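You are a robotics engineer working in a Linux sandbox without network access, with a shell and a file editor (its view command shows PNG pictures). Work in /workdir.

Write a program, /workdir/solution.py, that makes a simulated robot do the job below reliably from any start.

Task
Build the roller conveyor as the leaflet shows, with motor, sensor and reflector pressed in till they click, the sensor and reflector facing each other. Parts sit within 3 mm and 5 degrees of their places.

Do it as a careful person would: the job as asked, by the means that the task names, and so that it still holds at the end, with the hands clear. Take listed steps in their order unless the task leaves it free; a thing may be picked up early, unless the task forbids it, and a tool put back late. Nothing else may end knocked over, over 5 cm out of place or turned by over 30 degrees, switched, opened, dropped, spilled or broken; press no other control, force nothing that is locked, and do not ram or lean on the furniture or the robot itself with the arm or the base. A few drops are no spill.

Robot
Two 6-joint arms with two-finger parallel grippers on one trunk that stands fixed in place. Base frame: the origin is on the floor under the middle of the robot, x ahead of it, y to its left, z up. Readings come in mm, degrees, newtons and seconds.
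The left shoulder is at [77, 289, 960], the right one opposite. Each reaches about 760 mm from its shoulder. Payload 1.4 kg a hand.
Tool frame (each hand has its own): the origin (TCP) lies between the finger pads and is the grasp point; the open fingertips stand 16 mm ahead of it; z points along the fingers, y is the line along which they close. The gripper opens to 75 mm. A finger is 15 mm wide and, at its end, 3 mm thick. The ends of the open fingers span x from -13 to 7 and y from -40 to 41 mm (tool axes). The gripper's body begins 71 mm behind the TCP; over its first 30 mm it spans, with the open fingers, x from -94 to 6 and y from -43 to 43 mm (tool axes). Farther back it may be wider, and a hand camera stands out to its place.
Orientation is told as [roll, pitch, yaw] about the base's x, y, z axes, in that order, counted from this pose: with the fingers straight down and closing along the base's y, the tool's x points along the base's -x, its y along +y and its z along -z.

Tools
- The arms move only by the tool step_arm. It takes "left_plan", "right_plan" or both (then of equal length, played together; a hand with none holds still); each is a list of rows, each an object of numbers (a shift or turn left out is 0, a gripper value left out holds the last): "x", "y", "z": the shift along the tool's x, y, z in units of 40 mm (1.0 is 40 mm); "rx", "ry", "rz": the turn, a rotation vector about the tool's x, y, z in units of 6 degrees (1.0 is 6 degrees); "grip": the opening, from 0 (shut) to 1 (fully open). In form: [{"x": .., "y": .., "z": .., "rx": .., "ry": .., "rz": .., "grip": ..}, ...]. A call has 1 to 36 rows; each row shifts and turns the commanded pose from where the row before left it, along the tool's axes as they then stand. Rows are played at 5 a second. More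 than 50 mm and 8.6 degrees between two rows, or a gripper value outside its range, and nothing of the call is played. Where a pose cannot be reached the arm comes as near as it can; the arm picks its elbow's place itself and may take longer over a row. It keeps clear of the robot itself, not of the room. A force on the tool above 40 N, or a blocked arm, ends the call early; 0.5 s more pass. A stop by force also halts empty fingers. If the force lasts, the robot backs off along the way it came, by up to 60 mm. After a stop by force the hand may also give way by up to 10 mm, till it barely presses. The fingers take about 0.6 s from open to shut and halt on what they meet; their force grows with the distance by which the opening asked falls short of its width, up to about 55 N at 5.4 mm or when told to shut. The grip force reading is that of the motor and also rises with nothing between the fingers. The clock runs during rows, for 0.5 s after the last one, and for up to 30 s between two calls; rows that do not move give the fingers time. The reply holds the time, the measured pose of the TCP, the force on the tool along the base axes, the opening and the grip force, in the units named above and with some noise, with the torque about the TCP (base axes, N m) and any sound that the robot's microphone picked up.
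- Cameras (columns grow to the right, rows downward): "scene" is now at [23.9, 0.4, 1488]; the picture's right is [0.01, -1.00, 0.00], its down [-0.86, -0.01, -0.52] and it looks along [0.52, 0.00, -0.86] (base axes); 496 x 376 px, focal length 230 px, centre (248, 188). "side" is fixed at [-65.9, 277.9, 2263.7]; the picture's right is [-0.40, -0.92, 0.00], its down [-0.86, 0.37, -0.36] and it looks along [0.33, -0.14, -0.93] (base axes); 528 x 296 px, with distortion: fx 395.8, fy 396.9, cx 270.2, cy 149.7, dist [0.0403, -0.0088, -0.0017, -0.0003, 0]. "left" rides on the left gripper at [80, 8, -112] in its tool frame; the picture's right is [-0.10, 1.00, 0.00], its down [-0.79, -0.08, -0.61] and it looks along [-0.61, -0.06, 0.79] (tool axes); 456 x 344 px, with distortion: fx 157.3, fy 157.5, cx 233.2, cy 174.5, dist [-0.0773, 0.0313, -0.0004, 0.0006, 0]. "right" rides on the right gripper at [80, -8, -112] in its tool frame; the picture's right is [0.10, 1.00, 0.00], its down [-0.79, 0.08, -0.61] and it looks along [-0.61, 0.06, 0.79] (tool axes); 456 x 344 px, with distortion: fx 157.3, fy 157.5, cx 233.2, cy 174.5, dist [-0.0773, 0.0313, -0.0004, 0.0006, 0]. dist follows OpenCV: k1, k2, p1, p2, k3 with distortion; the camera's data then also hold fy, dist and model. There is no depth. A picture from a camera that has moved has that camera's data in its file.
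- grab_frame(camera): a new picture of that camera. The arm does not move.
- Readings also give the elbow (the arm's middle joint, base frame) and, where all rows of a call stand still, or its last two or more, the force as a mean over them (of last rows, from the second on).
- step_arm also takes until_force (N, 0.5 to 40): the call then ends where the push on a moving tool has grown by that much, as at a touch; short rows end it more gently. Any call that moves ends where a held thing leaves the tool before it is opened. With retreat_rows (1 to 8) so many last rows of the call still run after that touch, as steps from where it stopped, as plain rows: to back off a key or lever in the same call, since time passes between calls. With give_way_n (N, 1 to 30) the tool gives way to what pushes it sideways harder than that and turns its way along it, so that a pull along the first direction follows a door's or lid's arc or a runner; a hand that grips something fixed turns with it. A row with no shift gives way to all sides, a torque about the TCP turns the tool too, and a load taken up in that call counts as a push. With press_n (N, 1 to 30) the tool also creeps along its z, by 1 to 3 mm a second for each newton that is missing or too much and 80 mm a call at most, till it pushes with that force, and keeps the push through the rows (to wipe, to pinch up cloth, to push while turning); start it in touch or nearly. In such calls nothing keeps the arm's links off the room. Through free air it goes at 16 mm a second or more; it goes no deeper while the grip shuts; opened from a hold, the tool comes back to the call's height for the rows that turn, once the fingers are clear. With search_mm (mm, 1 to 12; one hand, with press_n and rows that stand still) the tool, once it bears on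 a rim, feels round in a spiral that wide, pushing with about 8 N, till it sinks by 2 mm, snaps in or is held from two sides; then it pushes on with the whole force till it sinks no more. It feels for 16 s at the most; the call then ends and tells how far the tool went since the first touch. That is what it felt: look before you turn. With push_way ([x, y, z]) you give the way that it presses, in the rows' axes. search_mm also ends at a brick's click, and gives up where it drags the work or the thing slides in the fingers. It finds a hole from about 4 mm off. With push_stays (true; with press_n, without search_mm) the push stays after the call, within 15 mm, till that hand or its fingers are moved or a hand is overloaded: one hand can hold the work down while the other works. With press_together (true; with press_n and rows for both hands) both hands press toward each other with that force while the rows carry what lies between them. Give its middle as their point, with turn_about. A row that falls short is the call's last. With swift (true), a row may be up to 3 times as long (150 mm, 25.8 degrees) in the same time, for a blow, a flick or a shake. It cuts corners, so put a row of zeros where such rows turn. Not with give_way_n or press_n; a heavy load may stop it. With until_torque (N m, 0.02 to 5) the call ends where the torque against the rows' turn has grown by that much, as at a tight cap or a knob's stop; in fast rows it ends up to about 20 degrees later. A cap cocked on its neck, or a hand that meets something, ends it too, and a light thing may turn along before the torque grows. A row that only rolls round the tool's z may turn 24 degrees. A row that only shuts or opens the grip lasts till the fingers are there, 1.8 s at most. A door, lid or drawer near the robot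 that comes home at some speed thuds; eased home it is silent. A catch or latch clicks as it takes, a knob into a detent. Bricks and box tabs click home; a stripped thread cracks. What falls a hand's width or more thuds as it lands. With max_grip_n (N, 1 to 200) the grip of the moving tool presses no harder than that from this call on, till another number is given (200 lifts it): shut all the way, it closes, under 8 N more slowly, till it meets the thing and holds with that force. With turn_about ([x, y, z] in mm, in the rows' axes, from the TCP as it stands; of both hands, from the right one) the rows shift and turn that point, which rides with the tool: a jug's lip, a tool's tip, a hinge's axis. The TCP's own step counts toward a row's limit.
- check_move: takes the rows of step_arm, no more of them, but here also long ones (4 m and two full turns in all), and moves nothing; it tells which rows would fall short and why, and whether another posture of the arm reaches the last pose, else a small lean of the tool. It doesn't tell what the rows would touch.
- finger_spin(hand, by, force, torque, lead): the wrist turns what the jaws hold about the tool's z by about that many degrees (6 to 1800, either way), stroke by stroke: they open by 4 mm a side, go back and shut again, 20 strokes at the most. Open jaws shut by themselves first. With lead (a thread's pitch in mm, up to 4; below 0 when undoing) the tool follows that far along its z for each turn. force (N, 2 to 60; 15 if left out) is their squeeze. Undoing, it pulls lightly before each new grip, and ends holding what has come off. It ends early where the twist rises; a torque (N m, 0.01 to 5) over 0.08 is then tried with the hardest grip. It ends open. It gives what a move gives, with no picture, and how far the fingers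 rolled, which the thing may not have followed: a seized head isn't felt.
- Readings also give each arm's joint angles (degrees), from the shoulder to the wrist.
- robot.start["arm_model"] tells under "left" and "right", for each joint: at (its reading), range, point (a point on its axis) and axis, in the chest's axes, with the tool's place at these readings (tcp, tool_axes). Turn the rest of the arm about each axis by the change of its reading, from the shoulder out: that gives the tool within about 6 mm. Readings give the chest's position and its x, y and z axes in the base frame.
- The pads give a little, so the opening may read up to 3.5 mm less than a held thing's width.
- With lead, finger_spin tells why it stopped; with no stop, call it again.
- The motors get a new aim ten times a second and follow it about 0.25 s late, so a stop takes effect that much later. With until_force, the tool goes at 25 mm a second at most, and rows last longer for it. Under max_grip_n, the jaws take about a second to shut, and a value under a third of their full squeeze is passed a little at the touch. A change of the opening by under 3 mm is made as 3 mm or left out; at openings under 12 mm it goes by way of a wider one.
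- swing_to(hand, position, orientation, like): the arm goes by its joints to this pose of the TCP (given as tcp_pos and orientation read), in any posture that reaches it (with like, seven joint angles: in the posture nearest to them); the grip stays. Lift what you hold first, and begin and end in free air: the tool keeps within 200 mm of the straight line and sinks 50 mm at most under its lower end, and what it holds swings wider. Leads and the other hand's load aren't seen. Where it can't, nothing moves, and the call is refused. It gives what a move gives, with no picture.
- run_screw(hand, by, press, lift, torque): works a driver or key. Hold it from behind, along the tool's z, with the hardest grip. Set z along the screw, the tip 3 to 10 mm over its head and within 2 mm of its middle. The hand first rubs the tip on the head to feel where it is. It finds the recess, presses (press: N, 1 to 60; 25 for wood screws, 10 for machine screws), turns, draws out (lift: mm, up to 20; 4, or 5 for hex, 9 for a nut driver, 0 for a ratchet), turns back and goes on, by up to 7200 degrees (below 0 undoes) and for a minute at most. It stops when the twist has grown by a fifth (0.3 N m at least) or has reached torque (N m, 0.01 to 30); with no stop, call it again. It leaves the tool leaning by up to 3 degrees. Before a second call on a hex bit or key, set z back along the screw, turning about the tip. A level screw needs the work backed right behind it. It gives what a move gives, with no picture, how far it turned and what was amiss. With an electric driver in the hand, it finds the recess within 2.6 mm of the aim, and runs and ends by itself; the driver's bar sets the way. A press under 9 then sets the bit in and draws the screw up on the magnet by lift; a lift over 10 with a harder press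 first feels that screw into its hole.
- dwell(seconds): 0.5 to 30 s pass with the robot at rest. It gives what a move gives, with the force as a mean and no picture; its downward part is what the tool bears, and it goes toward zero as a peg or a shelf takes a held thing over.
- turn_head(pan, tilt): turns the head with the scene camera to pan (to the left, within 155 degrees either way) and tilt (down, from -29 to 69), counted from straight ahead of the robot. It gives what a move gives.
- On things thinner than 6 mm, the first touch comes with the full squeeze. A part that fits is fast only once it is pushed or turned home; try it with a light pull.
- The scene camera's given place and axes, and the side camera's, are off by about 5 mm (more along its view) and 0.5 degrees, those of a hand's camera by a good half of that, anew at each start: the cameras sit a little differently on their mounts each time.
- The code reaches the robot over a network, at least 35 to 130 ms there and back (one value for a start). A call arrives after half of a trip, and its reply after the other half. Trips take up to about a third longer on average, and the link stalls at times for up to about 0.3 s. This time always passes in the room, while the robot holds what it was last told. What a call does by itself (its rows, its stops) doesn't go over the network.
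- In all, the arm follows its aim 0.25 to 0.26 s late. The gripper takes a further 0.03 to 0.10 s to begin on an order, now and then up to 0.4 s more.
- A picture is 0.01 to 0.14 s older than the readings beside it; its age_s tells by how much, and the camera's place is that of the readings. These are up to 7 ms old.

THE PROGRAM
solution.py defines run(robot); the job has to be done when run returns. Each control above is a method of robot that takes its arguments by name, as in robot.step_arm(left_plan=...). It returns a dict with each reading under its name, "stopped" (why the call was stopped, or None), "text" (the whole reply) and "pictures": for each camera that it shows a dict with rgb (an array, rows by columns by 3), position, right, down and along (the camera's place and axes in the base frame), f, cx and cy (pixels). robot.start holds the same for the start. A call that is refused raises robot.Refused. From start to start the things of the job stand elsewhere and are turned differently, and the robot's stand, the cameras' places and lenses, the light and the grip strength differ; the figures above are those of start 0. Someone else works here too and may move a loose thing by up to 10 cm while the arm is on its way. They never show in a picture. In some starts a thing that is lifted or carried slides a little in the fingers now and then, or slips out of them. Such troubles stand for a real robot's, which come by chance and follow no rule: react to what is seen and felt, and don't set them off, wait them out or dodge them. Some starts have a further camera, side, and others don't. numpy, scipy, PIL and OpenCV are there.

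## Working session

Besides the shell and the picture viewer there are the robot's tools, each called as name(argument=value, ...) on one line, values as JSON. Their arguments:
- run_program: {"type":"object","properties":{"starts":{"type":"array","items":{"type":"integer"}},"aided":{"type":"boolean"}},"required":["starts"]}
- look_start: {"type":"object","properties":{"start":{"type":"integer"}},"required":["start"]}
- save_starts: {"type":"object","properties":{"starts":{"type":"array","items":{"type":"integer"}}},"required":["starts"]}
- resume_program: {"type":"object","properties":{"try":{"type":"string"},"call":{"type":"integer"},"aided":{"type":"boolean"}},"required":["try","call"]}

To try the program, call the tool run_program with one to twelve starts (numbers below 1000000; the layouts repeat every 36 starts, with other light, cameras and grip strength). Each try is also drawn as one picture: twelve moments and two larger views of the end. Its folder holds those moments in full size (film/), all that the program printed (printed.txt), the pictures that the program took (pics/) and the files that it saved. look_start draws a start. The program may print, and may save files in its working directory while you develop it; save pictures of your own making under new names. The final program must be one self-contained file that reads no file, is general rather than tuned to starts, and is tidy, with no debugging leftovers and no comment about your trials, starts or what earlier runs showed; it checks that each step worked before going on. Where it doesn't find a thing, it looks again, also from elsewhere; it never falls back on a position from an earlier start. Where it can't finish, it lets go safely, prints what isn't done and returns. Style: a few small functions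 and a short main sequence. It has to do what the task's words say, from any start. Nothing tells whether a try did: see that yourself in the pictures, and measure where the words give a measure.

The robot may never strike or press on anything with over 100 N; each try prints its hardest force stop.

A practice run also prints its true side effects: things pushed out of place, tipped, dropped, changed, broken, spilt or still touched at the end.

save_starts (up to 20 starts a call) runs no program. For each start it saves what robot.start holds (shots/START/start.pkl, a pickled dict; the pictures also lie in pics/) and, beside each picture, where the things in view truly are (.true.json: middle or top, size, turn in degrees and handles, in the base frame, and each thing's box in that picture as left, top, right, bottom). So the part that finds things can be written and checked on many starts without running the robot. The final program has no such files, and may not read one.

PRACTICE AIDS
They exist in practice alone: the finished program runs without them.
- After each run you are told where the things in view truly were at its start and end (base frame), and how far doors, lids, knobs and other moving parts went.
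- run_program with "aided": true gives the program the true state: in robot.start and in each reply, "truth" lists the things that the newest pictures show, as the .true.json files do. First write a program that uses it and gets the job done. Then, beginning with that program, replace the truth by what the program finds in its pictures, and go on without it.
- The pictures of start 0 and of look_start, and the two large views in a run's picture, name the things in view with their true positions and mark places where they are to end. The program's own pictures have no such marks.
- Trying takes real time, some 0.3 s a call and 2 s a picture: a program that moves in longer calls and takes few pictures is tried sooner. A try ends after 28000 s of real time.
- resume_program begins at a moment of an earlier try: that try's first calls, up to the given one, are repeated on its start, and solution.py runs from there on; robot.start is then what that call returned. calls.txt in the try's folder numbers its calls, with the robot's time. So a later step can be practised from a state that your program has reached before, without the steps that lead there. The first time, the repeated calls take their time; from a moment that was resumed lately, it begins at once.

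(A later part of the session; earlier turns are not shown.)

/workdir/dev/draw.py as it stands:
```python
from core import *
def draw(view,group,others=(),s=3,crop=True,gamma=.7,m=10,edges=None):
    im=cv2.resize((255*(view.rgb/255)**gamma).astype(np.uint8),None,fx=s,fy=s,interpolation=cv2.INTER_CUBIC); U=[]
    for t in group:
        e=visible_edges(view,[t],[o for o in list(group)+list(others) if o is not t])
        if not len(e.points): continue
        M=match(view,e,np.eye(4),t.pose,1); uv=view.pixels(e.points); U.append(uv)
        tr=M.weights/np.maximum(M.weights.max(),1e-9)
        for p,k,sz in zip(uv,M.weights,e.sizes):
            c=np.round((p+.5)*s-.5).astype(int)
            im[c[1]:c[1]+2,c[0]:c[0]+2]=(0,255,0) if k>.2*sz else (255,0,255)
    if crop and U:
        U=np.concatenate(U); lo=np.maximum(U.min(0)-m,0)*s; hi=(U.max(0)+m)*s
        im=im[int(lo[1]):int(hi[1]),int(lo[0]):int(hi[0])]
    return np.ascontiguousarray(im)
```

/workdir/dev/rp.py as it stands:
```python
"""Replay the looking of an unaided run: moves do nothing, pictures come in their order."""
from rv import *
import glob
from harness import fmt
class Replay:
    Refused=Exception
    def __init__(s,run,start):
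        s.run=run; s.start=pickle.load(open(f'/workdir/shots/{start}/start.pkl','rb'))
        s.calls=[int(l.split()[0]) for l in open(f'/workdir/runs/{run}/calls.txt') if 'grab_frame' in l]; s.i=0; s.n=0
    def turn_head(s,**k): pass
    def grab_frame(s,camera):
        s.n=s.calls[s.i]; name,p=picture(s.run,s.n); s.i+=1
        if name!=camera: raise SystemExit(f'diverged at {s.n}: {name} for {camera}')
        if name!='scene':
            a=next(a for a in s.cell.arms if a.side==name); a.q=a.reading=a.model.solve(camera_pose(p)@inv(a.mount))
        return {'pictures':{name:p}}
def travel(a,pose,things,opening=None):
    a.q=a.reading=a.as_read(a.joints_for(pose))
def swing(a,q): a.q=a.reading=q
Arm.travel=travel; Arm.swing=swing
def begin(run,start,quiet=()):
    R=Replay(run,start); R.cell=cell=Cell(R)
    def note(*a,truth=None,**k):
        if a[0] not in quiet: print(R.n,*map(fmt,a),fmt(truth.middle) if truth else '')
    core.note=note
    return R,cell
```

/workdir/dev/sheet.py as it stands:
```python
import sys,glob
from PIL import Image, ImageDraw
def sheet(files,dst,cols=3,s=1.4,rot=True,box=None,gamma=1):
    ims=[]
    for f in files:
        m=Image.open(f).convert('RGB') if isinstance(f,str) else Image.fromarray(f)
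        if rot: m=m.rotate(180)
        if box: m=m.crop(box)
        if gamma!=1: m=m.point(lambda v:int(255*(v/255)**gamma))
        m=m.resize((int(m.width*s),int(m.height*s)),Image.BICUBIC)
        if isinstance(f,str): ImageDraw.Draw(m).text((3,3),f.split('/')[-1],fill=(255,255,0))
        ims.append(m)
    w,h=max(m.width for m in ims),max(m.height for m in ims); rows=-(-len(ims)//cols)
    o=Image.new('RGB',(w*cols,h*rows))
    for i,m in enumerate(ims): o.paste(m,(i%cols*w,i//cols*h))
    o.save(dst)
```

```bash
cd /workdir; cat src/p6_hand.py
```

```text
# ---------------------------------------------------------------- an arm with its camera

def finger_edges(opening):
    """Points on the fingers' outlines, in the tool's frame."""
    rows = []
    for a, b, count in (((4.9, 2.9, 16), (5.3, 7.7, -11.3), 6), ((5.3, 7.7, -11.3), (5.4, 22.9, -48), 10),
                        ((-12.2, -0.14, 8.8), (-49, 1.9, -32), 12)):
        for side in (1, -1):
            ends = (np.array([a, b]) + [0, opening / 2, 0]) * [1, side, 1]
            step = (ends[1] - ends[0]) / count
            rows += [np.r_[ends[0] + (k + 0.5) * step, step / norm(step), norm(step), 1] for k in range(count)]
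    rows = np.array(rows)
    return Edges(rows[:, :3], rows[:, 3:6], rows[:, 6], rows[:, 7])


SHOULDER, WRIST = np.eye(6)[[1, 5]]
SCATTER = np.array([0.08, 0.15, 0.18, 0.14, 0.08, 0.08])     # degrees by which a joint misses a small move


class Arm(Drive):
    """An arm whose readings are corrected by what its camera has seen. Poses and joints here are the true ones."""

    def __init__(self, robot, side):
        super().__init__(robot, side)
        self.chain = Chain(robot.start, side)
        self.mount = inv(self.model.pose(self.reading)) @ camera_pose(robot.start['pictures'][side])
        self.errors = np.zeros(24)    # joint offsets, their sag under the arm's weight, camera's and base's misplacement
        self.table = None            # the table's colour to this camera
        self.load = None             # the thing in the hand
        self.grasp = None            # which of its grasps that is
        self.hold = None             # its pose in the tool's frame
        self.partner = None          # the other arm

    def true_joints(self, q, errors=None):
        errors = self.errors if errors is None else errors
        weight = self.model.levers(q, (self.model.pose(q) @ shift(-40, 0, -90))[..., :3, 3])[..., 2]
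        return q + errors[:6] + errors[6:12] * weight / 400

    def camera(self, q, errors=None):
        errors = self.errors if errors is None else errors
        base = self.model.place @ twist(errors[18:]) @ inv(self.model.place)
        return base @ self.model.pose(self.true_joints(q, errors)) @ twist(errors[12:18]) @ self.mount

    def as_read(self, joints):
        q = joints - self.errors[:6]
        return q + joints - self.true_joints(q)

    @property
    def joints(self):
        return self.true_joints(self.q)

    @property
    def pose(self):
        return self.chain.pose(self.joints)

    @property
    def held(self):
        return self.pose @ self.hold

    def balls(self, postures):
        return arm_balls(self.chain, np.array(postures), np.full(len(postures), self.width + 2))

    def room(self, postures, opening, things):
        """The least gap to the things in each posture."""
        openings = np.full(len(postures), opening)
        return np.minimum(clearance(arm_balls(self.chain, postures, openings), things),
                          np.maximum(off_mount(self, postures, openings) - 3, 0.5))

    def body(self, postures, margin=0):
        """The room that this arm takes up in some postures, as a thing for the other arm to keep clear of."""
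        upper = moved(self.chain.frames(postures[0])[1], np.array([(0, 0, z, 55.0) for z in (90, 180, 264)]))
        balls = np.r_[upper, self.balls(postures)[:, np.r_[:BULKY, BULKY:115:4]].reshape(-1, 4)]
        return Thing(Bulk(np.c_[balls[:, :3], 0 * balls[:, :3], balls[:, 3] + margin]), np.eye(4))

    def look(self):
        """A view from the hand's camera, with both hands masked out."""
        view = View(self.robot.grab_frame(camera=self.side)['pictures'][self.side])
        q = self.model.solve(view.pose @ inv(self.mount))
        self.accept(q if np.abs(q - self.reading).max() < 3 else self.reading)
        view.q, view.opening, view.pose = self.q, self.width, self.camera(self.q)
        for side in (1, -1):
            finger = [(x, side * (self.width / 2 + y), z) for z, back, thick in [(16, -6, 3)] + FINGER[3:] + [(-58, -94, 26)]
                      for x in (back, 5.5) for y in (0, thick)]
            view.outline(apply(self.pose, np.array(finger)), view.mask, grow=1)
        view.outline(apply(self.pose, box('black', (-94, 8), 46, (-101, -55)).corners), view.mask)
        view.cover(self.partner.balls([self.partner.joints])[0])
        return view

    def joints_for(self, poses):
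        joints = self.chain.solve(np.array(poses))
        if np.isnan(joints).any():
            raise Trouble(f'the {self.side} arm does not reach')
        return joints

    def glide(self, poses, bend=None, pace=3):
        """Move the tool through these poses, by so many degrees a row at most. In quick turns the wrist falls behind."""
        self.follow(self.as_read(np.array(paced([self.joints, *self.joints_for(poses)], pace))), bend=bend)

    def pressing(self, force):
        """The bend of the joints that makes the held part push with this force."""
        return self.bend(np.array(force, float), self.hold[:3, 3])

    def miss(self, goal, point):
        """The twist, about a point, that is still wanting to a pose."""
        return untwist(shift(*-point) @ goal @ inv(self.pose) @ shift(*point))

    def nudge(self, goal, point, within, arms, way=(0, 0, 1)):
        """Move the tool towards a pose, as judged at a point, with those joints that are worth their scatter.

        Turns count with the arms as levers; a miss along the way on which the tool will come down counts little.
        Return False if it is near enough already."""
        scale = np.diag([1, 1, 0.5 if way[2] == 1 else 0.2, *arms])
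        scale[:2, 2] = -np.divide(way[:2], way[2])
        levers, miss = scale @ self.chain.levers(self.joints, point).T * np.pi / 180, scale @ self.miss(goal, point)
        if norm(miss) < within:
            return False
        options = []
        for used in np.array(list(itertools.product((0, 1), repeat=6))[1:]):
            step = np.linalg.lstsq(levers * used, miss, rcond=None)[0]
            options.append((norm(levers @ step - miss) ** 2 + norm(levers * used * SCATTER) ** 2, step))
        self.follow(paced([self.q, self.q + min(options, key=lambda option: option[0])[1]], 3))
        note('nudge', miss[:3], miss[3:], list(min(options, key=lambda option: option[0])[1]))  #dbg
        return True

    def settle(self, goal, within, arms=(20, 20, 20)):
        for round_ in range(5):
            self.nudge(goal, goal[:3, 3], within * max(1, round_ - 1), arms)

    def rub(self, force):
        """Press the held part down while a growing sideways force circles round, so that it finds its way in."""
        angles, sizes = np.arange(30) * 0.63, np.r_[np.linspace(1, 2.6, 27), 1.5, 0.5, 0]
        self.push(*[self.pressing((size * np.cos(a), size * np.sin(a), -force)) + WRIST * size * np.sin(1.5 * a) / 3
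                    for a, size in zip(angles, sizes)])

    def dip(self, depth, point):
        """Lower a point on the tool by the shoulder alone. The other joints stay stuck, so the way is exact."""
        angle = np.degrees(-depth / self.chain.levers(self.joints, point)[1, 2])
        self.follow(np.linspace(self.q, self.q + SHOULDER * angle, 5)[1:], bend=0)

    def over(self, tool, height):
        """The pose at a height over a tool pose, drawn in if need be."""
        return self.chain.pose(self.raised(self.joints_for(tool), tool[2, 3] + height)[-1]) if height > 0 else shift(z=height) @ tool

    def rise(self, height, opening=None):
        path = self.raised(self.joints, self.pose[2, 3] + height)
        self.follow(self.as_read(np.array(paced(path, 3))), opening)
        if self.lost:
            self.swing(self.q)

    def raised(self, joints, height):
        """Postures that lift the tool to a height: straight, but drawn in if the arm is too short, or out from the mount."""
        T, path = self.chain.pose(joints), [joints]
        inward = self.chain.base[:2] - T[:2, 3]
        for rise in np.linspace(0, height - T[2, 3], max(0, int(np.ceil((height - T[2, 3]) / 35))) + 1)[1:]:
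            pulls = np.r_[np.outer(np.arange(0, 200, 3), inward / norm(inward)), np.outer(np.arange(2, rise / 3, 2), (1, 0))]
            options = np.clip(self.chain.solve(shift(*pulls.T, rise) @ T), self.chain.low + 4, self.chain.high - 4)
            bent = options[:, 2] > min(joints[2] + rise / 10, -54)
            if bent.any():
                worth = np.minimum(off_mount(self, options[bent], np.full(bent.sum(), self.width)), 13) - norm(pulls[bent], axis=1) / 5
                path.append(options[bent][worth.argmax()])
        return path

    def tucked(self, joints):
        T = shift(*self.chain.base[:2], 0) @ turn('z', joints[0]) @ flat(340, 0, TABLE + 250, joints[5] * -1) @ DOWN
        return self.chain.solve(T)

    def route(self, goal, things):
        """The lowest way to these joints on which the arm and its load keep clear of all things."""
        options = [(height, ()) for height in (0, 90, 140, 190, 250)] + [(250, tucks) for tucks in ((0,), (1,), (0, 1))]
        best, partner = (-np.inf, None), self.partner.body([self.partner.joints], 15)
        for height, tucks in options:
            up, down = self.raised(self.joints, TABLE + height), self.raised(goal, TABLE + height)[::-1]
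            corners = [up[-1]] + [self.tucked((self.joints, goal)[i]) for i in tucks] + [down[0]]
            across = np.concatenate([np.linspace(a, b, int(np.abs(b - a).max() / 1.5) + 2)
                                     for a, b in zip(corners, corners[1:])])
            room = np.minimum(self.room(across, self.width + 2, things),
                              clearance(self.balls([*up, *across[::2], *down]), [partner], 0).min())
            if self.load:
                room = np.minimum(room, clearance(moved(self.chain.pose(across) @ self.hold, self.load.kind.balls), things))
            if room.min() > best[0]:
                best = room.min(), paced(up, 5) + paced(corners) + paced(down, 5)
            if room.min() > 35:
                break
        if best[0] < 0:
            raise Trouble(f'no clear way for the {self.side} arm')
        return best[1]

    def travel(self, pose, things, opening=None):
        self.bias = self.bias * (0.2 if gap(self.pose, pose)[0] > 200 else 1)
        self.follow(self.as_read(np.array(self.route(self.joints_for(pose), things))), opening)
        if self.lost or not self.load and self.room([self.joints], self.width, things) > 30:
            self.swing(self.q)

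    def rest_pose(self):
        side = np.sign(self.chain.base[1])
        return flat(200, 560 * side, 980, 60 * side) @ DOWN

    @property
    def parked(self):
        return gap(self.pose, self.rest_pose())[0] < 40


def viewpoint(arm, points, distance, things, screens, swivel=0, slant=20, safety=25, across=None):
    """A clear and easy tool pose from which the camera sees some points past the screens, and its cost.

    The view is to come from a side (swivel), or else to cross another line of sight."""
    target = points.mean(0)
    heading = np.degrees(np.arctan2(*(target - arm.chain.base)[1::-1]))
    yaw, pitch, aim, scale = (v.ravel() for v in np.meshgrid(range(-90, 91, 15), range(-56, 33, 8), (2, 12, 22), (1, 1.2, 1.5, 1.9)))
    eye = shift(*arm.mount[:3, 3]) @ turn('y', -aim) @ shift(z=distance * scale)
    poses = shift(*target) @ turn('z', heading + yaw) @ turn('y', pitch) @ DOWN @ shift(*-eye[:, :3, 3].T)
    eyes = (poses @ arm.mount)[:, :3, 3]
    if across is None:
        cost = ((aim - pitch - slant) / 15) ** 2 + ((yaw - swivel) / 35) ** 2 + 10 * (scale - 1)
    else:
        cost = ((aim - pitch - slant) / 25) ** 2 + 12 * ((eyes - target) @ across / (distance * scale)) ** 2 + 5 * (scale - 1)
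    cost += ((aim - 14) / 15) ** 2 + strain(arm.chain, arm.chain.solve(poses))
    best = np.inf, 0
    for some in np.split(np.argsort(cost), range(200, len(cost), 200)):
        if cost[some[0]] < best[0]:
            total = cost[some] + effort(arm, poses[some], 75, things, safety) + 12 * screened(eyes[some], points, screens)
            best = min(best, (total.min(), some[total.argmin()]))
    return poses[best[1]], best[0]


# ---------------------------------------------------------------- calibration on the bed

ERROR_MEANS = np.r_[np.zeros(7), -0.25, -0.2, -0.6, -1.2, np.zeros(9), -3, 0, -0.014, 0]
ERROR_SPREADS = np.r_[1.5, 0.8, 0.8, 2.5, 2.5, 2.5, 0.01, 0.2, 0.25, 0.3, 0.8, 0.01,
                      3, 3, 3, 0.004, 0.004, 0.004, 11, 9, 3, 0.006, 0.006, 1e-4]

Sighting = namedtuple('Sighting', 'q relative root')     # joints as read, the bed from the camera, and its weight


def root_of(information):
    return np.linalg.cholesky(information + 1e-9 * np.eye(6)).T


def sight_bed(view, bed, others):
    """Where the camera sees the bed, when the arm may still be some degrees off."""
    leeway, eye, fits = (15, 15, 15, 4, 4, 4), view.pose, []
    for a, b in sorted(itertools.product(range(-9, 10, 3), repeat=2), key=norm):
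        view.pose = eye @ turn('x', a) @ turn('y', b)
        found = fit([view], [bed], bed.pose, leeway, COARSE, others)
        fits.append((found.quality * found.size, inv(found.motion) @ view.pose))
        if found.quality > 0.65 and found.size > 100:
            break
    view.pose = max(fits, key=lambda f: f[0])[1]
    found = fit([view], [bed], bed.pose, leeway, FINE, others)
    view.pose = inv(found.motion) @ view.pose
    return Sighting(view.q, inv(view.pose) @ bed.pose, root_of(found.information)) if found.quality > 0.55 else None


def sight_fingers(arm, views):
    """How the camera sits on the hand, from the fingers' outlines: a twist and its weight."""
    views = [copy.copy(view) for view in views]
    for view in views:
        view.pose = arm.mount
    found = fit(views, [], np.eye(4), (2, 2, 3, 0.25, 0.25, 0.25), COARSE[2:] + FINE[3:],
                edges=[finger_edges(view.opening) for view in views])
    return untwist(inv(found.motion)), root_of(found.information) * np.sqrt(3 / len(views))


def calibrate(arm, sightings, fingers, bed):
    """Set the arm's errors so that it puts the bed where that is, from every viewpoint."""
    def misfit(errors):
        cameras = arm.camera(np.array([s.q for s in sightings]), errors)
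        rows = [0.5 * s.root @ untwist(inv(camera @ s.relative) @ bed.pose) for s, camera in zip(sightings, cameras)]
        return np.concatenate(rows + [fingers[1] @ (errors[12:18] - fingers[0]), (errors - ERROR_MEANS) / ERROR_SPREADS])

    slopes = np.array([misfit(arm.errors + step) for step in np.diag(ERROR_SPREADS) / 100] - misfit(arm.errors)).T * 100
    for _ in range(8):
        rest = misfit(arm.errors)
        pull = slopes.T / np.sqrt(1 + (rest / 2) ** 2)
        arm.errors = arm.errors - ERROR_SPREADS * np.linalg.solve(pull @ slopes, pull @ rest)
    arm.chain.place = arm.model.place @ twist(arm.errors[18:])


BED_VIEWS = [(360, 0, 20), (300, 60, 40), (300, -60, 40), (270, 70, 0), (270, -70, 0), (250, 0, 45), (250, 0, -5),
             (230, 90, 22), (230, -90, 22)]      # distance, swivel and slant


def learn_arm(arm, bed, things):
    """Look at the bed from all sides and calibrate the arm. Return whether enough views have shown it."""
    views, sightings = [], []
    for distance, swivel, slant in BED_VIEWS:
        pose, cost = viewpoint(arm, bed.middle[None], distance, things, [], swivel, slant, 20 if len(sightings) > 1 else 50)
        if np.isfinite(cost):
            with contextlib.suppress(Trouble):
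                arm.travel(pose, things)
            views.append(arm.look())
            sighting = sight_bed(views[-1], bed, [t for t in things if t is not bed])
            if sighting:
                sightings.append(sighting)
                calibrate(arm, sightings, sight_fingers(arm, views), bed)
    arm.table = table_colour(views)
    return len(sightings) > 3
```

```bash
cd /workdir/dev; cat harness.py; for f in rp2.py rp4.py rp6.py; do echo "## $f"; cat $f; done
```

```text
import os; os.environ['OMP_NUM_THREADS']=os.environ['OPENBLAS_NUM_THREADS']='1'
START=int(os.getcwd().split('start')[-1].split('_')[0]) if 'start' in os.getcwd() else -1
import pickle,time,core,traceback,copyreg
from aid import *
from draw import draw
from PIL import Image
KN={k.name:k for k in vars(core).values() if isinstance(k,Kind)}
def kind_named(n): return KN[n]
copyreg.pickle(Kind,lambda k:(kind_named,(k.name,)))
class Rec:
    def __init__(s,r,n=0): s.r=r; s.start=r.start; s.Refused=r.Refused; s.n=n; s.t=0; s.truth=[]; s.pic=None
    def __reduce__(s): return (str,('robot',))
    def __getattr__(s,k):
        def f(**a):
            r=getattr(s.r,k)(**a); s.n+=1; s.t=r.get('time_s',s.t)
            if k=='grab_frame': s.truth=r.get('truth') or []
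            x=r['text']
            odd=[l for l in x.splitlines() if l.strip() and not l.startswith(('left_','right_','chest','head pan','time','left joints','right joints','stops so far'))]
            if odd and k!='grab_frame': core.note('EVENT',k,odd)
            return r
        return f
def fmt(a):
    if isinstance(a,np.ndarray):
        if a.shape==(6,): a=np.r_[a[:3],np.degrees(a[3:])]
        return '['+' '.join(f'{v:.1f}' for v in a.ravel())+']'
    if isinstance(a,(float,np.floating)): return f'{a:.2f}'
    if isinstance(a,list): return '['+' '.join(map(fmt,a))+']'
    return str(a)
def setup(robot,n=0):
    R=Rec(robot,n); f=open('notes.txt','w'); os.makedirs('ov',exist_ok=True); os.makedirs('dump',exist_ok=True)
    def note(*a,truth=None,view=None,dump=None,seek=None):
        if seek:
            V=[copy.copy(v) for v in seek[0]]
            for v in V: v.light=v.tones=None
            pickle.dump((V,*seek[1:],truth,R.truth),open(f'dump/{R.n:04d}_seek.pkl','wb'))
            a=a+(next((str((t['centre'],t['yaw'],t.get('tilt'))) for t in sorted(R.truth,key=lambda t:norm(np.array(t['centre'])-(truth.middle if truth else seek[2]))) if KINDS.get(t['name']) is seek[1]),'-'),truth.pose[2,:3] if truth else '')
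        s=' '.join(map(fmt,a))
        if truth is not None:
            C=[t for t in things_of(R.truth) if t.kind is truth.kind]
            if C: s+=' off '+fmt(min((truth.middle-t.middle for t in C),key=norm))
        if view is not None and a[0] in('bed','both','check'):
            T=things_of(R.truth); part=view[1][0]; bed=next(t for t in view[1] if t.kind is BED)
            tb=[t for t in T if t.kind is BED]; tp=[t for t in T if t.kind is part.kind]
            if tb and tp:
                tp=min(tp,key=lambda t:norm(t.middle-part.middle)); t=apply(inv(tb[0].pose),tp.middle[None])[0]
                s+=' true '+fmt(t)+' err '+fmt(apply(inv(bed.pose),part.middle[None])[0]-t)
        if view is not None and a[0]=='slots':
            T=things_of(R.truth); tb=[t for t in T if t.kind is BED]
            if tb: s+=' true '+fmt([float(apply(inv(tb[0].pose),t.middle[None])[0][1]) for t in sorted(T,key=lambda t:apply(inv(tb[0].pose),t.middle[None])[0][0]) if t.kind in(*ROLLERS,STOP) and norm(t.middle-tb[0].middle)<125 and t.middle[2]>785])+f' dist {norm(view[0].pose[:3,3]-view[1][0].middle):.0f}'
        if view is not None:
            try: Image.fromarray(draw(view[0],view[1],s=2,crop=False)[::-1,::-1]).save(f'ov/{R.n:04d}_{a[0]}.jpg',quality=88)
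            except Exception as e: s+=f' (draw {e})'
            v=copy.copy(view[0]); v.light=v.tones=None
            pickle.dump((v,view[1],dump,R.truth),open(f'dump/{R.n:04d}_{a[0]}.pkl','wb'))
        print(R.n,f'{R.t:.0f}s',s,file=f,flush=True)
    g=open('trace.txt','w')
    def trace(a,part,r):
        z=lambda v:' '.join(f'{x:.2f}' for x in v)
        print(R.n,a.side[0],len(part)-1,'q',z(a.q),'lag',z(a.aim-a.q),'bias',z(a.bias),'F',r[a.side+'_force'],'w',a.width,file=g,flush=True)
        if r['stopped'] or 'out of reach' in r['text']: print(part.round(1),file=g,flush=True)
    core.note=note; core.trace=trace; core.print=lambda *a:None; return R
def measure(cell,R):
    cell.overview(); T=things_of(R.truth); beds=[t for t in T if t.kind is BED]; out=[]
    if not beds: return
    for st in STEPS:
        seat=Thing(st.kind,beds[0].pose@st.seat); C=[(t,r) for t,r in zip(T,R.truth) if t.kind is st.kind]
        if not C: out.append(st.kind.name[-6:]+' ?'); continue
        t,r=min(C,key=lambda c:norm(c[0].middle-seat.middle)); d=(t.middle-seat.middle)@beds[0].pose[:3,:3]
        m=180 if st.kind.half_turn else 360; y=(yaw_of(t.pose)-yaw_of(seat.pose)+m/2)%m-m/2
        out.append(f'{st.kind.name[-6:]} {d[0]:.1f},{d[1]:.1f},{d[2]:.1f} y{y:.0f} t{r.get("tilt")}')
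    core.note('END',' | '.join(out))
def force_drops(R,steps,spread=50):
    rng=np.random.default_rng(START); insert=core.Fitting.insert; left=list(steps)
    def dropping(f):
        i=next(i for i,s in enumerate(STEPS) if s is f.step)
        if i not in left: return insert(f)
        left.remove(i); arm=f.arm
        for _ in range(50):
            P=shift(*rng.uniform(-spread,spread,2),rng.uniform(55,110))@f.seat@turn('z',rng.uniform(-30,30))
            if effort(arm,(P@inv(arm.hold))[None],75,f.cell.things,10)[0]<15 and clearance(moved(P,f.part.kind.balls),f.cell.things)>15: break
        arm.travel(P@inv(arm.hold),f.cell.things); arm.grip(75); core.note('DROP',f.part.kind.name,(inv(f.seat)@P)[:3,3]); raise Trouble('forced drop')
    core.Fitting.insert=dropping
def job(robot,resume=None,upto=13,troubles=4,skip=(),drops=()):
    if resume:
        cell,first,n=pickle.load(open(resume,'rb')); R=setup(robot,n); cell.robot=R; cell.shaken=False
        for a in cell.arms: a.robot=R
    else: R=setup(robot); cell=Cell(R); first=-1
    if drops: force_drops(R,drops)
    rec=core.recover; count=[0]
    def recover(c):
        count[0]+=1
        if count[0]>troubles: raise SystemError('too many troubles')
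        rec(c)
    core.recover=recover
    mr=core.make_room
    def make_room(c,plan,take):
        if take.cost>28: pickle.dump((c,plan.part,R.truth),open(f'dump/{R.n:04d}_take.pkl','wb'))
        return mr(c,plan,take)
    core.make_room=make_room
    try:
        for i in range(first,upto):
            if i<0: get_to_know(cell); continue
            if i in skip: continue
            pickle.dump((cell,i,R.n),open(f'step{i}.pkl','wb')); core.note('STEP',i,STEPS[i].kind.name)
            count[0]=0; install(cell,STEPS[i])
        print('built',round(time.process_time()))
    except (Trouble,SystemError) as t: print('not finished:',i,t); return
    measure(cell,R)
## rp2.py
from rp import *
from draw import draw
import harness
cell,i=pickle.load(open('/tmp/rp164.pkl','rb')); run='037_start164'
T=[t for t in things_of(json.load(open('../shots/164/pics/000_scene.true.json'))['things'] if isinstance(json.load(open('../shots/164/pics/000_scene.true.json')),dict) else json.load(open('../shots/164/pics/000_scene.true.json'))) if t.kind is SENSOR]
ims=[]
for c in (73,90,97,199,202,205):
    v=view_of(cell,run,c)
    t,s=find([v],SENSOR,WORK_AREA,cell.rim,cell.things)
    st=next(t for t in cell.things if t.kind is STAND)
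    P=flat(511,-166,748,-101+90)
    e=[examine(v,SENSOR,P@turn('z',a),cell.things) for a in(0,180)]
    print(c,round(s,2),t.middle.round(),t.pose[2,2].round(1),[(round(x[1],2),x[0].middle.round(),round(colour_support(v,x[0],cell.things),2)) for x in e])
    im=draw(v,[e[0][0]],s=2,crop=False); ims.append(im if c==73 else np.ascontiguousarray(im[::-1,::-1]))
from sheet import sheet
sheet(ims[:4],'/workdir/view/a.png',2,0.8,False)
## rp4.py
from rp import *
import harness
R,_=begin('037_start164',164,('twins','bedview','calib','refresh','spot'))
cell,i=pickle.load(open('/tmp/rp164.pkl','rb')); R.cell=cell; cell.robot=R
for a in cell.arms: a.robot=R
for t in cell.things: t.belief=1
cell.things=[t for t in cell.things if t.kind is not MOTOR]; cell.put_off={SENSOR}
R.i=R.calls.index(196)
look=cell.look_at
def look_at(arm,*a,**k):
    name=picture(R.run,R.calls[R.i])[0]; arm=next(x for x in cell.arms if x.side==name); cell.use(arm); v=cell.look(arm); cell.rim=table_rim(v,cell.rim); cell.refresh(v,a[3] if len(a)>3 else None); return v
cell.look_at=look_at
cell.complete(MOTOR)
## rp6.py
from rp import *
s=int(sys.argv[1]); R,cell=begin(f'037_start{s}',s,('twins','bedview','calib'))
get_to_know(cell)
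import harness
rob=cell.robot
for a in cell.arms: a.robot=None
cell.robot=None
pickle.dump((cell,R.i),open(f'/tmp/rp{s}.pkl','wb'))
cell.robot=rob
for a in cell.arms: a.robot=rob
cell.complete(MOTOR); print([k.name for k in cell.put_off],[(t.kind.name,fmt(t.middle)) for t in cell.things if t.kind in ROLLERS])
```

```bash
cd /workdir/dev; ls ../runs | tail -75 | tr '\n' ' '; for r in 033_start102 035_start138 035_start129; do echo "## $r"; grep -E "take|detour|TROUBLE|refresh (gear )?motor|find (gear )?motor|seek" ../runs/$r*/notes.txt | head -14 | cut -c1-150; done
```

```text
030_start13 030_start24 030_start25 030_start26 030_start28 030_start29 030_start30 030_start32 030_start33 030_start34 030_start35 030_start7 031_start7 032_start36 032_start37 032_start38 032_start39 032_start41 032_start46 032_start48 032_start52 032_start53 032_start55 032_start64 032_start66 033_start102 033_start103 033_start72 033_start74 033_start75 033_start77 033_start80 033_start82 033_start83 033_start88 033_start89 033_start97 034_start102 035_start112 035_start114 035_start117 035_start122 035_start123 035_start125 035_start128 035_start129 035_start130 035_start131 035_start134 035_start138 036_start112 036_start134 036_start138 036_start144 036_start145 036_start147 036_start149 036_start150 036_start151 036_start152 036_start154 036_start155 037_start151 037_start155 037_start156 037_start157 037_start158 037_start159 037_start160 037_start161 037_start162 037_start163 037_start164 037_start165 038_start164 ## 033_start102
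4 5s find motor 0.80 0.45 [419.5 -303.5 765.1] off [215.6 -237.6 11.1]
4 5s find motor 0.65 0.46 [392.4 -281.0 762.1] off [188.4 -215.0 8.1]
6 16s find motor 0.80 0.47 [397.1 -275.5 765.0] off [193.2 -209.6 11.0]
6 16s find motor 0.65 0.47 [397.1 -275.5 765.0] off [193.2 -209.6 11.0]
8 22s find motor 0.80 0.52 [419.4 -302.3 765.1] off [215.5 -236.4 11.1]
8 22s find motor 0.65 0.52 [419.4 -302.3 765.1] off [215.5 -236.4 11.1]
76 183s find motor 0.80 0.40 [398.1 -277.4 761.9] off [194.2 -211.4 7.9]
76 183s find motor 0.65 0.40 [398.1 -277.4 761.9] off [194.2 -211.4 7.9]
79 192s find motor 0.70 0.40 [398.1 -277.4 761.9] off [194.2 -211.4 7.9]
79 192s find motor 0.55 0.40 [398.1 -277.4 761.9] off [194.2 -211.4 7.9]
82 201s find motor 0.70 0.40 [398.1 -277.4 761.9] off [194.2 -211.4 7.9]
82 201s find motor 0.55 0.40 [398.1 -277.4 761.9] off [194.2 -211.4 7.9]
85 210s find motor 0.70 0.40 [398.1 -277.4 761.9] off [194.2 -211.4 7.9]
85 210s find motor 0.55 0.40 [398.1 -277.4 761.9] off [194.2 -211.4 7.9]
## 035_start138
4 5s find motor 0.80 0.39 [427.8 -298.7 765.1] off [223.9 -232.7 11.1]
4 5s find motor 0.65 0.39 [427.8 -298.7 765.1] off [223.9 -232.7 11.1]
6 18s find motor 0.80 0.53 [414.3 -290.0 763.6] off [210.4 -224.0 9.6]
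6 18s find motor 0.65 0.53 [414.3 -290.0 763.6] off [210.4 -224.0 9.6]
8 25s find motor 0.80 0.49 [432.1 -298.7 757.1] off [228.1 -232.8 3.1]
8 25s find motor 0.65 0.49 [432.1 -298.7 757.1] off [228.1 -232.8 3.1]
75 188s find motor 0.80 0.42 [427.7 -298.2 765.1] off [223.7 -232.2 11.1]
75 188s find motor 0.65 0.42 [427.7 -298.2 765.1] off [223.7 -232.2 11.1]
78 198s find motor 0.70 0.42 [427.7 -298.2 765.1] off [223.7 -232.2 11.1]
78 198s find motor 0.55 0.43 [194.3 -60.2 755.4] off [-9.7 5.8 1.4]
81 209s find motor 0.70 0.43 [194.3 -60.2 755.4] off [-9.7 5.8 1.4]
81 209s find motor 0.55 0.43 [194.3 -60.2 755.4] off [-9.7 5.8 1.4]
86 222s find motor 0.70 0.29 [404.2 -215.8 761.9] off [200.2 -149.8 7.9]
86 222s find motor 0.55 0.29 [404.2 -215.8 761.9] off [200.2 -149.8 7.9]
## 035_start129
4 4s find motor 0.80 1.05 [679.6 -210.8 754.2] off [10.6 -2.9 0.2]
96 205s refresh motor 1.00 1.12 5.78 off [13.1 1.7 0.9]
102 218s refresh motor 1.00 1.12 3.50 off [12.9 -1.0 2.8]
102 218s take motor 22.90 right 174 60.00
104 230s refresh motor 1.00 1.07 1.64 off [14.1 -1.9 3.1]
106 233s TROUBLE the motor is not where it was
117 254s refresh motor 1.00 1.03 87.90 off [16.5 1.9 2.7]
117 254s take motor inf left 0 None
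117 254s TROUBLE no way to grasp the motor
128 287s refresh motor 0.95 0.91 11.47 off [10.0 -6.6 0.9]
128 287s take motor inf left 0 None
128 287s TROUBLE no way to grasp the motor
136 319s refresh motor 1.00 0.93 3.59 off [10.8 -10.1 0.8]
136 319s take motor inf left 0 None
```

```bash
cd /workdir/dev; (timeout 500 python rp2.py 2>&1 | cut -c1-170 | tail -8) ; (timeout 500 python rp4.py 2>&1 | cut -c1-150 | tail -12)
```

```text
73 0.82 [ 514. -167.  800.] 1.0 [(np.float64(0.81), array([ 514., -167.,  800.]), np.float64(0.09)), (np.float64(0.82), array([ 514., -167.,  800.]), np.float64(0.09))]
90 1.04 [ 513. -165.  799.] 1.0 [(np.float64(1.04), array([ 513., -165.,  799.]), np.float64(0.28)), (np.float64(0.96), array([ 513., -166.,  799.]), np.float64(0.26))]
97 0.16 [ 501. -226.  800.] 1.0 [(np.float64(-0.0), array([ 511., -166.,  800.]), np.float64(-0.28)), (np.float64(-0.0), array([ 511., -166.,  800.]), np.float64(-0.28))]
199 1.03 [ 514. -166.  799.] 1.0 [(np.float64(1.02), array([ 514., -166.,  799.]), np.float64(0.3)), (np.float64(0.95), array([ 514., -166.,  799.]), np.float64(0.28))]
202 0.65 [ 513. -158.  800.] 1.0 [(np.float64(0.63), array([ 513., -160.,  801.]), np.float64(0.02)), (np.float64(0.64), array([ 513., -159.,  801.]), np.float64(0.01))]
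205 0.79 [ 516. -166.  800.] 1.0 [(np.float64(0.81), array([ 516., -166.,  800.]), np.float64(0.14)), (np.float64(0.79), array([ 516., -166.,  800.]), np.float64(0.14))]
291 find motor 0.70 0.39 [496.0 -177.6 765.0] [496.0 -177.6 765.0]
291 find motor 0.55 0.39 [496.0 -177.6 765.0] [496.0 -177.6 765.0]
Traceback (most recent call last):
  File "/workdir/dev/rp4.py", line 13, in <module>
    cell.complete(MOTOR)
    ~~~~~~~~~~~~~^^^^^^^
  File "/workdir/dev/core.py", line 1607, in complete
    self.make_do(wanted)
    ~~~~~~~~~~~~^^^^^^^^
  File "/workdir/dev/core.py", line 1621, in make_do
    raise Trouble(f'no {wanted.name} is to be found')
core.Trouble: no motor is to be found
```

```bash
cd /workdir/dev; (timeout 550 python rp4.py 2>&1 | grep "find motor" | cut -c1-60 | awk '{print $1,$4,$5,$6,$7,$8}' | tr '\n' ';'); echo; grep -n "" ../runs/037_start164/printed.txt | head -30 | cut -c1-140
```

```text
196 0.80 0.51 [506.7 -163.4 761.8];196 0.65 0.51 [506.7 -163.4 761.8];199 0.70 0.31 [503.1 -173.8 761.9];199 0.70 0.31 [504.5 -164.0 764.9];199 0.55 0.31 [504.5 -164.0 764.9];202 0.70 0.41 [486.8 -233.2 763.5];202 0.70 0.43 [376.0 -299.6 762.0];202 0.55 0.43 [376.0 -299.6 762.0];205 0.70 0.36 [499.7 -177.3 761.6];205 0.70 0.38 [491.0 -191.4 762.7];205 0.55 0.38 [491.0 -191.4 762.7];210 0.70 -0.04 [682.8 211.4 757.5];210 0.70 0.54 [506.7 -164.2 761.8];210 0.55 0.54 [506.7 -164.2 761.8];213 0.70 0.00 [175.6 346.7 755.5];213 0.70 0.54 [506.7 -164.2 761.8];213 0.55 0.54 [506.7 -164.2 761.8];218 0.70 0.27 [356.5 -362.7 763.5];218 0.70 0.54 [506.7 -164.2 761.8];218 0.55 0.54 [506.7 -164.2 761.8];221 0.70 0.42 [643.8 -304.1 757.3];221 0.70 0.54 [506.7 -164.2 761.8];221 0.55 0.54 [506.7 -164.2 761.8];226 0.70 0.80 [180.5 157.6 755.5];229 0.70 -0.74 [599.0 185.3 755.6];229 0.70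 0.54 [506.7 -164.2 761.8];229 0.55 0.54 [506.7 -164.2 761.8];233 0.70 -1.00 [761.1 67.5 755.5];233 0.70 0.54 [506.7 -164.2 761.8];233 0.55 0.54 [506.7 -164.2 761.8];238 0.70 -0.83 [706.7 114.0 755.2];238 0.70 0.54 [506.7 -164.2 761.8];238 0.55 0.54 [506.7 -164.2 761.8];241 0.70 -0.78 [697.0 146.8 754.8];241 0.70 0.54 [506.7 -164.2 761.8];241 0.55 0.54 [506.7 -164.2 761.8];244 0.70 0.45 [358.1 -148.4 763.2];244 0.70 0.53 [506.7 -164.2 761.8];244 0.55 0.53 [506.7 -164.2 761.8];249 0.70 -0.79 [697.0 -199.2 753.9];249 0.70 0.54 [506.7 -164.2 761.8];249 0.55 0.54 [506.7 -164.2 761.8];252 0.70 0.09 [521.5 -164.0 763.4];252 0.70 0.44 [495.9 -162.5 762.0];252 0.55 0.44 [495.9 -162.5 762.0];257 0.70 0.26 [796.9 553.8 756.8];257 0.70 0.54 [506.7 -164.2 761.8];257 0.55 0.54 [506.7 -164.2 761.8];260 0.70 -0.68 [649.7 195.2 757.0];260 0.70 0.54 [506.7 -164.2 761.8];260 0.55 0.54 [506.7 -164.2 761.8];265 0.70 0.09 [515.5 -429.4 754.1];265 0.70 0.54 [506.7 -164.2 761.8];265 0.55 0.54 [506.7 -164.2 761.8];268 0.70 0.30 [368.2 -299.9 762.0];268 0.70 0.47 [502.7 -162.6 765.0];268 0.55 0.47 [502.7 -162.6 765.0];273 0.70 0.45 [489.7 -164.6 764.2];273 0.70 0.49 [501.3 -163.8 762.0];273 0.55 0.49 [501.3 -163.8 762.0];276 0.70 -0.83 [598.8 175.2 754.2];276 0.70 0.54 [506.7 -164.2 761.8];276 0.55 0.54 [506.7 -164.2 761.8];281 0.70 0.33 [354.7 -364.5 763.6];281 0.70 0.54 [506.7 -164.2 761.8];281 0.55 0.54 [506.7 -164.2 761.8];286 0.70 0.36 [493.7 -163.4 764.3];286 0.70 0.43 [496.6 -162.8 765.0];286 0.55 0.43 [496.6 -162.8 765.0];291 0.70 0.40 [496.0 -177.6 765.0];291 0.70 0.39 [496.0 -177.6 765.0];291 0.55 0.39 [496.0 -177.6 765.0];
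1:trying again: no motor is to be found
2:trying again: no motor is to be found
3:trying again: the left arm was held up
4:trying again: the right arm was held up
5:trying again: the right arm was held up
6:trying again: the right arm was held up
7:trying again: the right arm was held up
8:trying again: the right arm was held up
9:trying again: the right arm was held up
10:trying again: the right arm was held up
11:trying again: no motor is to be found
12:trying again: the left arm was held up
13:not finished: the motor is not in its place
```

```bash
cd /workdir/dev; cat mv1.py | head -50; grep -l m164 *.py; sed -n 1,174p ../src/p2_arm.py | sed -n 60,174p
```

```text
from pl1 import *
import core
core.note=lambda *a,**k:None
rng=np.random.default_rng(int(sys.argv[2])); kind=vars(core)[sys.argv[1]]; N=int(sys.argv[3]); res=[]; bad=[]
step=next(s for s in STEPS if s.kind is kind)
for s in range(36):
    cell=Fake(s)
    for part in [t for t in cell.things if t.kind is kind]:
        home=part.pose; plan=plan_for(cell,part,step); after=np.minimum(plan.seated,REGRASP+3)
        for k in range(N):
            for _ in range(50):
                a=rng.uniform(0,6.28); r=rng.uniform(50,100); c=home[:3,3]
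                part.pose=shift(*c)@flat(r*np.cos(a),r*np.sin(a),0,rng.uniform(-30,30))@shift(*-c)@home
                part.pose=rested(kind,part.pose,[])
                P=part.spots(30)
                if P[:,0].min()>150 and clearance(moved(part.pose,kind.balls),cell.besides(part),0)>8 and -620<P[:,1].min() and P[:,1].max()<680: break
            else: continue
            t=best_take(cell.arms,part,after,cell.besides(part))
            if t.cost>45 and kind is MOTOR: t=best_take(cell.arms,part,after,cell.besides(part),GIVE_FAR)
            if t.cost>45:
                t2=best_take(cell.arms,part,after,[x for x in cell.besides(part) if x.kind in(BED,LEAFLET,MOUNT,*HOLDERS)],GIVE_FAR if kind is MOTOR else None)
                if t2.cost>45: bad.append((s,part.pose)); print(s,part.middle.round(),round(yaw_of(part.pose)),round(t.cost,0),round(t2.cost,0),'d',min(norm(part.middle[:2]-a.chain.base[:2]) for a in cell.arms).round(),flush=True)
            res.append(t.cost)
        part.pose=home
res=np.array(res); print(kind.name,len(res),'>24',(res>24).mean().round(3),'>45',(res>45).mean().round(3),'inf',np.isinf(res).mean().round(3),'hopeless',round(len(bad)/len(res),3))
pickle.dump(bad,open(f'/tmp/bad_{sys.argv[1]}.pkl','wb'))
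rp5.py
    def levers(self, q, point):
        """Rows of [motion of the point in mm, axis] for a radian of each joint."""
        F = self.frames(q)[..., :6, :, :]
        axes = np.stack([F[..., i, :3, k] for i, k in enumerate([2, 1, 1, 1, 0, 2])], -2)
        return np.concatenate([np.cross(axes, np.asarray(point)[..., None, :] - F[..., :3, 3]), axes], -1)


STIFFNESS = np.array([80, 80, 80, 10, 10, 10]) * 1000.0      # N mm per radian
PLAY = np.array([0.17, 0, 0, 0, 0, 0])                       # degrees that a motor turns either way before its link follows


def paced(path, top=8.0):
    """Joint vectors along a path, one a row, that gather speed and lose it gently."""
    path = np.array(path)
    way = np.r_[0, np.cumsum(np.abs(np.diff(path, axis=0) * [1, 1, 1, 1.3, 1.3, 0.9]).max(1) + 1e-9)]
    steps = [0.5]
    while 2 * sum(steps) < way[-1]:
        steps.append(min(steps[-1] + 1.3, top))
    marks = np.cumsum(steps + steps[::-1] if way[-1] > 0.6 else [1])
    return list(np.array([np.interp(marks * way[-1] / marks[-1], way, joint) for joint in path.T]).T)


class Drive:
    """Moves one arm's joints, as they are read. Friction makes each joint trail its aim by a band."""

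    def __init__(self, robot, side):
        self.robot, self.side = robot, side
        self.model = Chain(robot.start, side)
        self.q = self.reading = self.aim = self.model.joints(robot.start[side + '_joint angles'])
        self.read(robot.start)
        self.bias = np.zeros(6)      # the middle of the band, from the reading
        self.clicked = False
        self.lost = False            # after a stop the aim is known only roughly

    def read(self, reply):
        roll, pitch, yaw = reply[self.side + '_orientation']
        T = shift(*reply[self.side + '_tcp_pos']) @ turn('z', yaw) @ turn('y', pitch) @ turn('x', roll) @ DOWN
        rough, fine = self.model.joints(reply[self.side + '_joint angles']), self.model.solve(T)
        self.accept(fine if np.abs(fine - rough).max() < 0.3 else rough)
        self.width = reply[self.side + '_grip_width']

    def accept(self, reading):
        self.reading, self.q = reading, np.clip(self.q, reading - PLAY, reading + PLAY)

    @property
    def band(self):
        reach = norm(self.model.frames(self.q)[3, :2, 3] - self.model.base[:2])
        return np.array([0.47, np.interp(reach, (270, 490), (0.95, 1.5)), 0.7, 0.62, 0.6, 0.5])

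    def grip(self, opening):
        self.play([self.aim] * 2, opening)

    def relax(self):
        """Stop pushing."""
        self.play(np.linspace(self.aim, self.q + self.bias, 3)[1:])

    def bend(self, force, point):
        """How far the joints' springs bend when a point that rides with the tool pushes with this force."""
        return np.degrees(self.model.levers(self.q, apply(self.model.pose(self.q), point[None])[0])[:, :3] @ force / STIFFNESS)

    def push(self, *bends):
        """Press on what the tool touches, by aiming each joint beyond its place."""
        aims = self.q + self.bias + bends + np.clip(3 * np.array(bends), -self.band, self.band)
        self.play([*np.linspace(self.aim, aims[0], 5)[1:], *aims, aims[-1]])

    def swing(self, q):
        """Go to these joints through free air; afterwards the aim is known exactly."""
        T = self.model.pose(q) @ DOWN
        angles = np.degrees([np.arctan2(T[2, 1], T[2, 2]), -np.arcsin(T[2, 0]), np.arctan2(T[1, 0], T[0, 0])])
        like = np.insert(q * self.model.sign + Chain.REFERENCE, 2, 0).tolist()
        with contextlib.suppress(self.robot.Refused):
            self.read(self.robot.swing_to(hand=self.side, position=T[:3, 3].tolist(), orientation=angles.tolist(), like=like))
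            self.aim, self.bias, self.lost = q, np.zeros(6), False

    def play(self, aims, opening=None):
        """Send the aim through these joint vectors, one row each or more where a step is too long."""
        rows, last = [], self.aim
        for aim in np.clip(aims, self.model.low + 1, self.model.high - 1):
            poses = self.model.pose(np.linspace(last, aim, 9))
            mm, degrees = 8 * np.max([gap(A, B) for A, B in zip(poses, poses[1:])], 0)
            count = int(max(mm / 45, degrees / 8, np.abs(aim - last).max() / 9)) + 1
            rows += list(np.linspace(last, aim, count + 1)[1:])
            last = aim
        for first in range(0, len(rows), 36):
            part = np.array([self.aim] + rows[first:first + 36])
            poses = self.model.pose(part)
            steps = [untwist(T) / np.repeat([40, np.radians(6)], 3) for T in inv(poses[:-1]) @ poses[1:]]
            plan = [dict(zip(('x', 'y', 'z', 'rx', 'ry', 'rz'), s.tolist())) for s in steps]
            if opening is not None:
                plan[0]['grip'] = float(opening) / 75
            reply = self.robot.step_arm(**{self.side + '_plan': plan})
            self.read(reply)
            self.aim = part[-1]
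            self.clicked |= bool(re.search('heard:.*(snap|click)', reply['text']))
            trace(self, part, reply)  #dbg
            if reply['stopped']:
                self.aim, self.bias, self.lost = self.reading, np.zeros(6), True
            elif 'out of reach' in reply['text']:
                self.lost = True
                self.swing(self.q + max(0, -62 - self.q[2]) * np.array([0, -0.5, 1, -0.5, 0, 0]))
            if reply['stopped'] or 'out of reach' in reply['text']:
                raise Trouble(f'the {self.side} arm was held up')

    def follow(self, path, opening=None, bend=None):
        """Lead the joints along a path, each aim ahead of its joint by the band. In free air, learn where that lies."""
        band, before, last, lead, aims = self.band, self.q, self.q, np.zeros(6), []
        for q in path:
            goes = np.abs(q - last) > [0.03, 0.04, 0.04, 0.06, 0.06, 0.08]
            lead, last = np.where(goes, np.sign(q - last) * band, lead), np.where(goes, q, last)
            aims.append(last + lead + self.bias + (0 if bend is None else bend))
        self.play(aims + aims[-1:], opening)
        if bend is None:
            ahead = self.aim - self.q
            went = ((self.q - before) * lead > 0) & (np.abs(self.q - before) > 0.1) & (np.abs(lead) >= band)
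            self.bias = np.clip(self.bias + 0.4 * went * (ahead - lead - self.bias), ahead - 1.4 * band, ahead + 1.4 * band)
```

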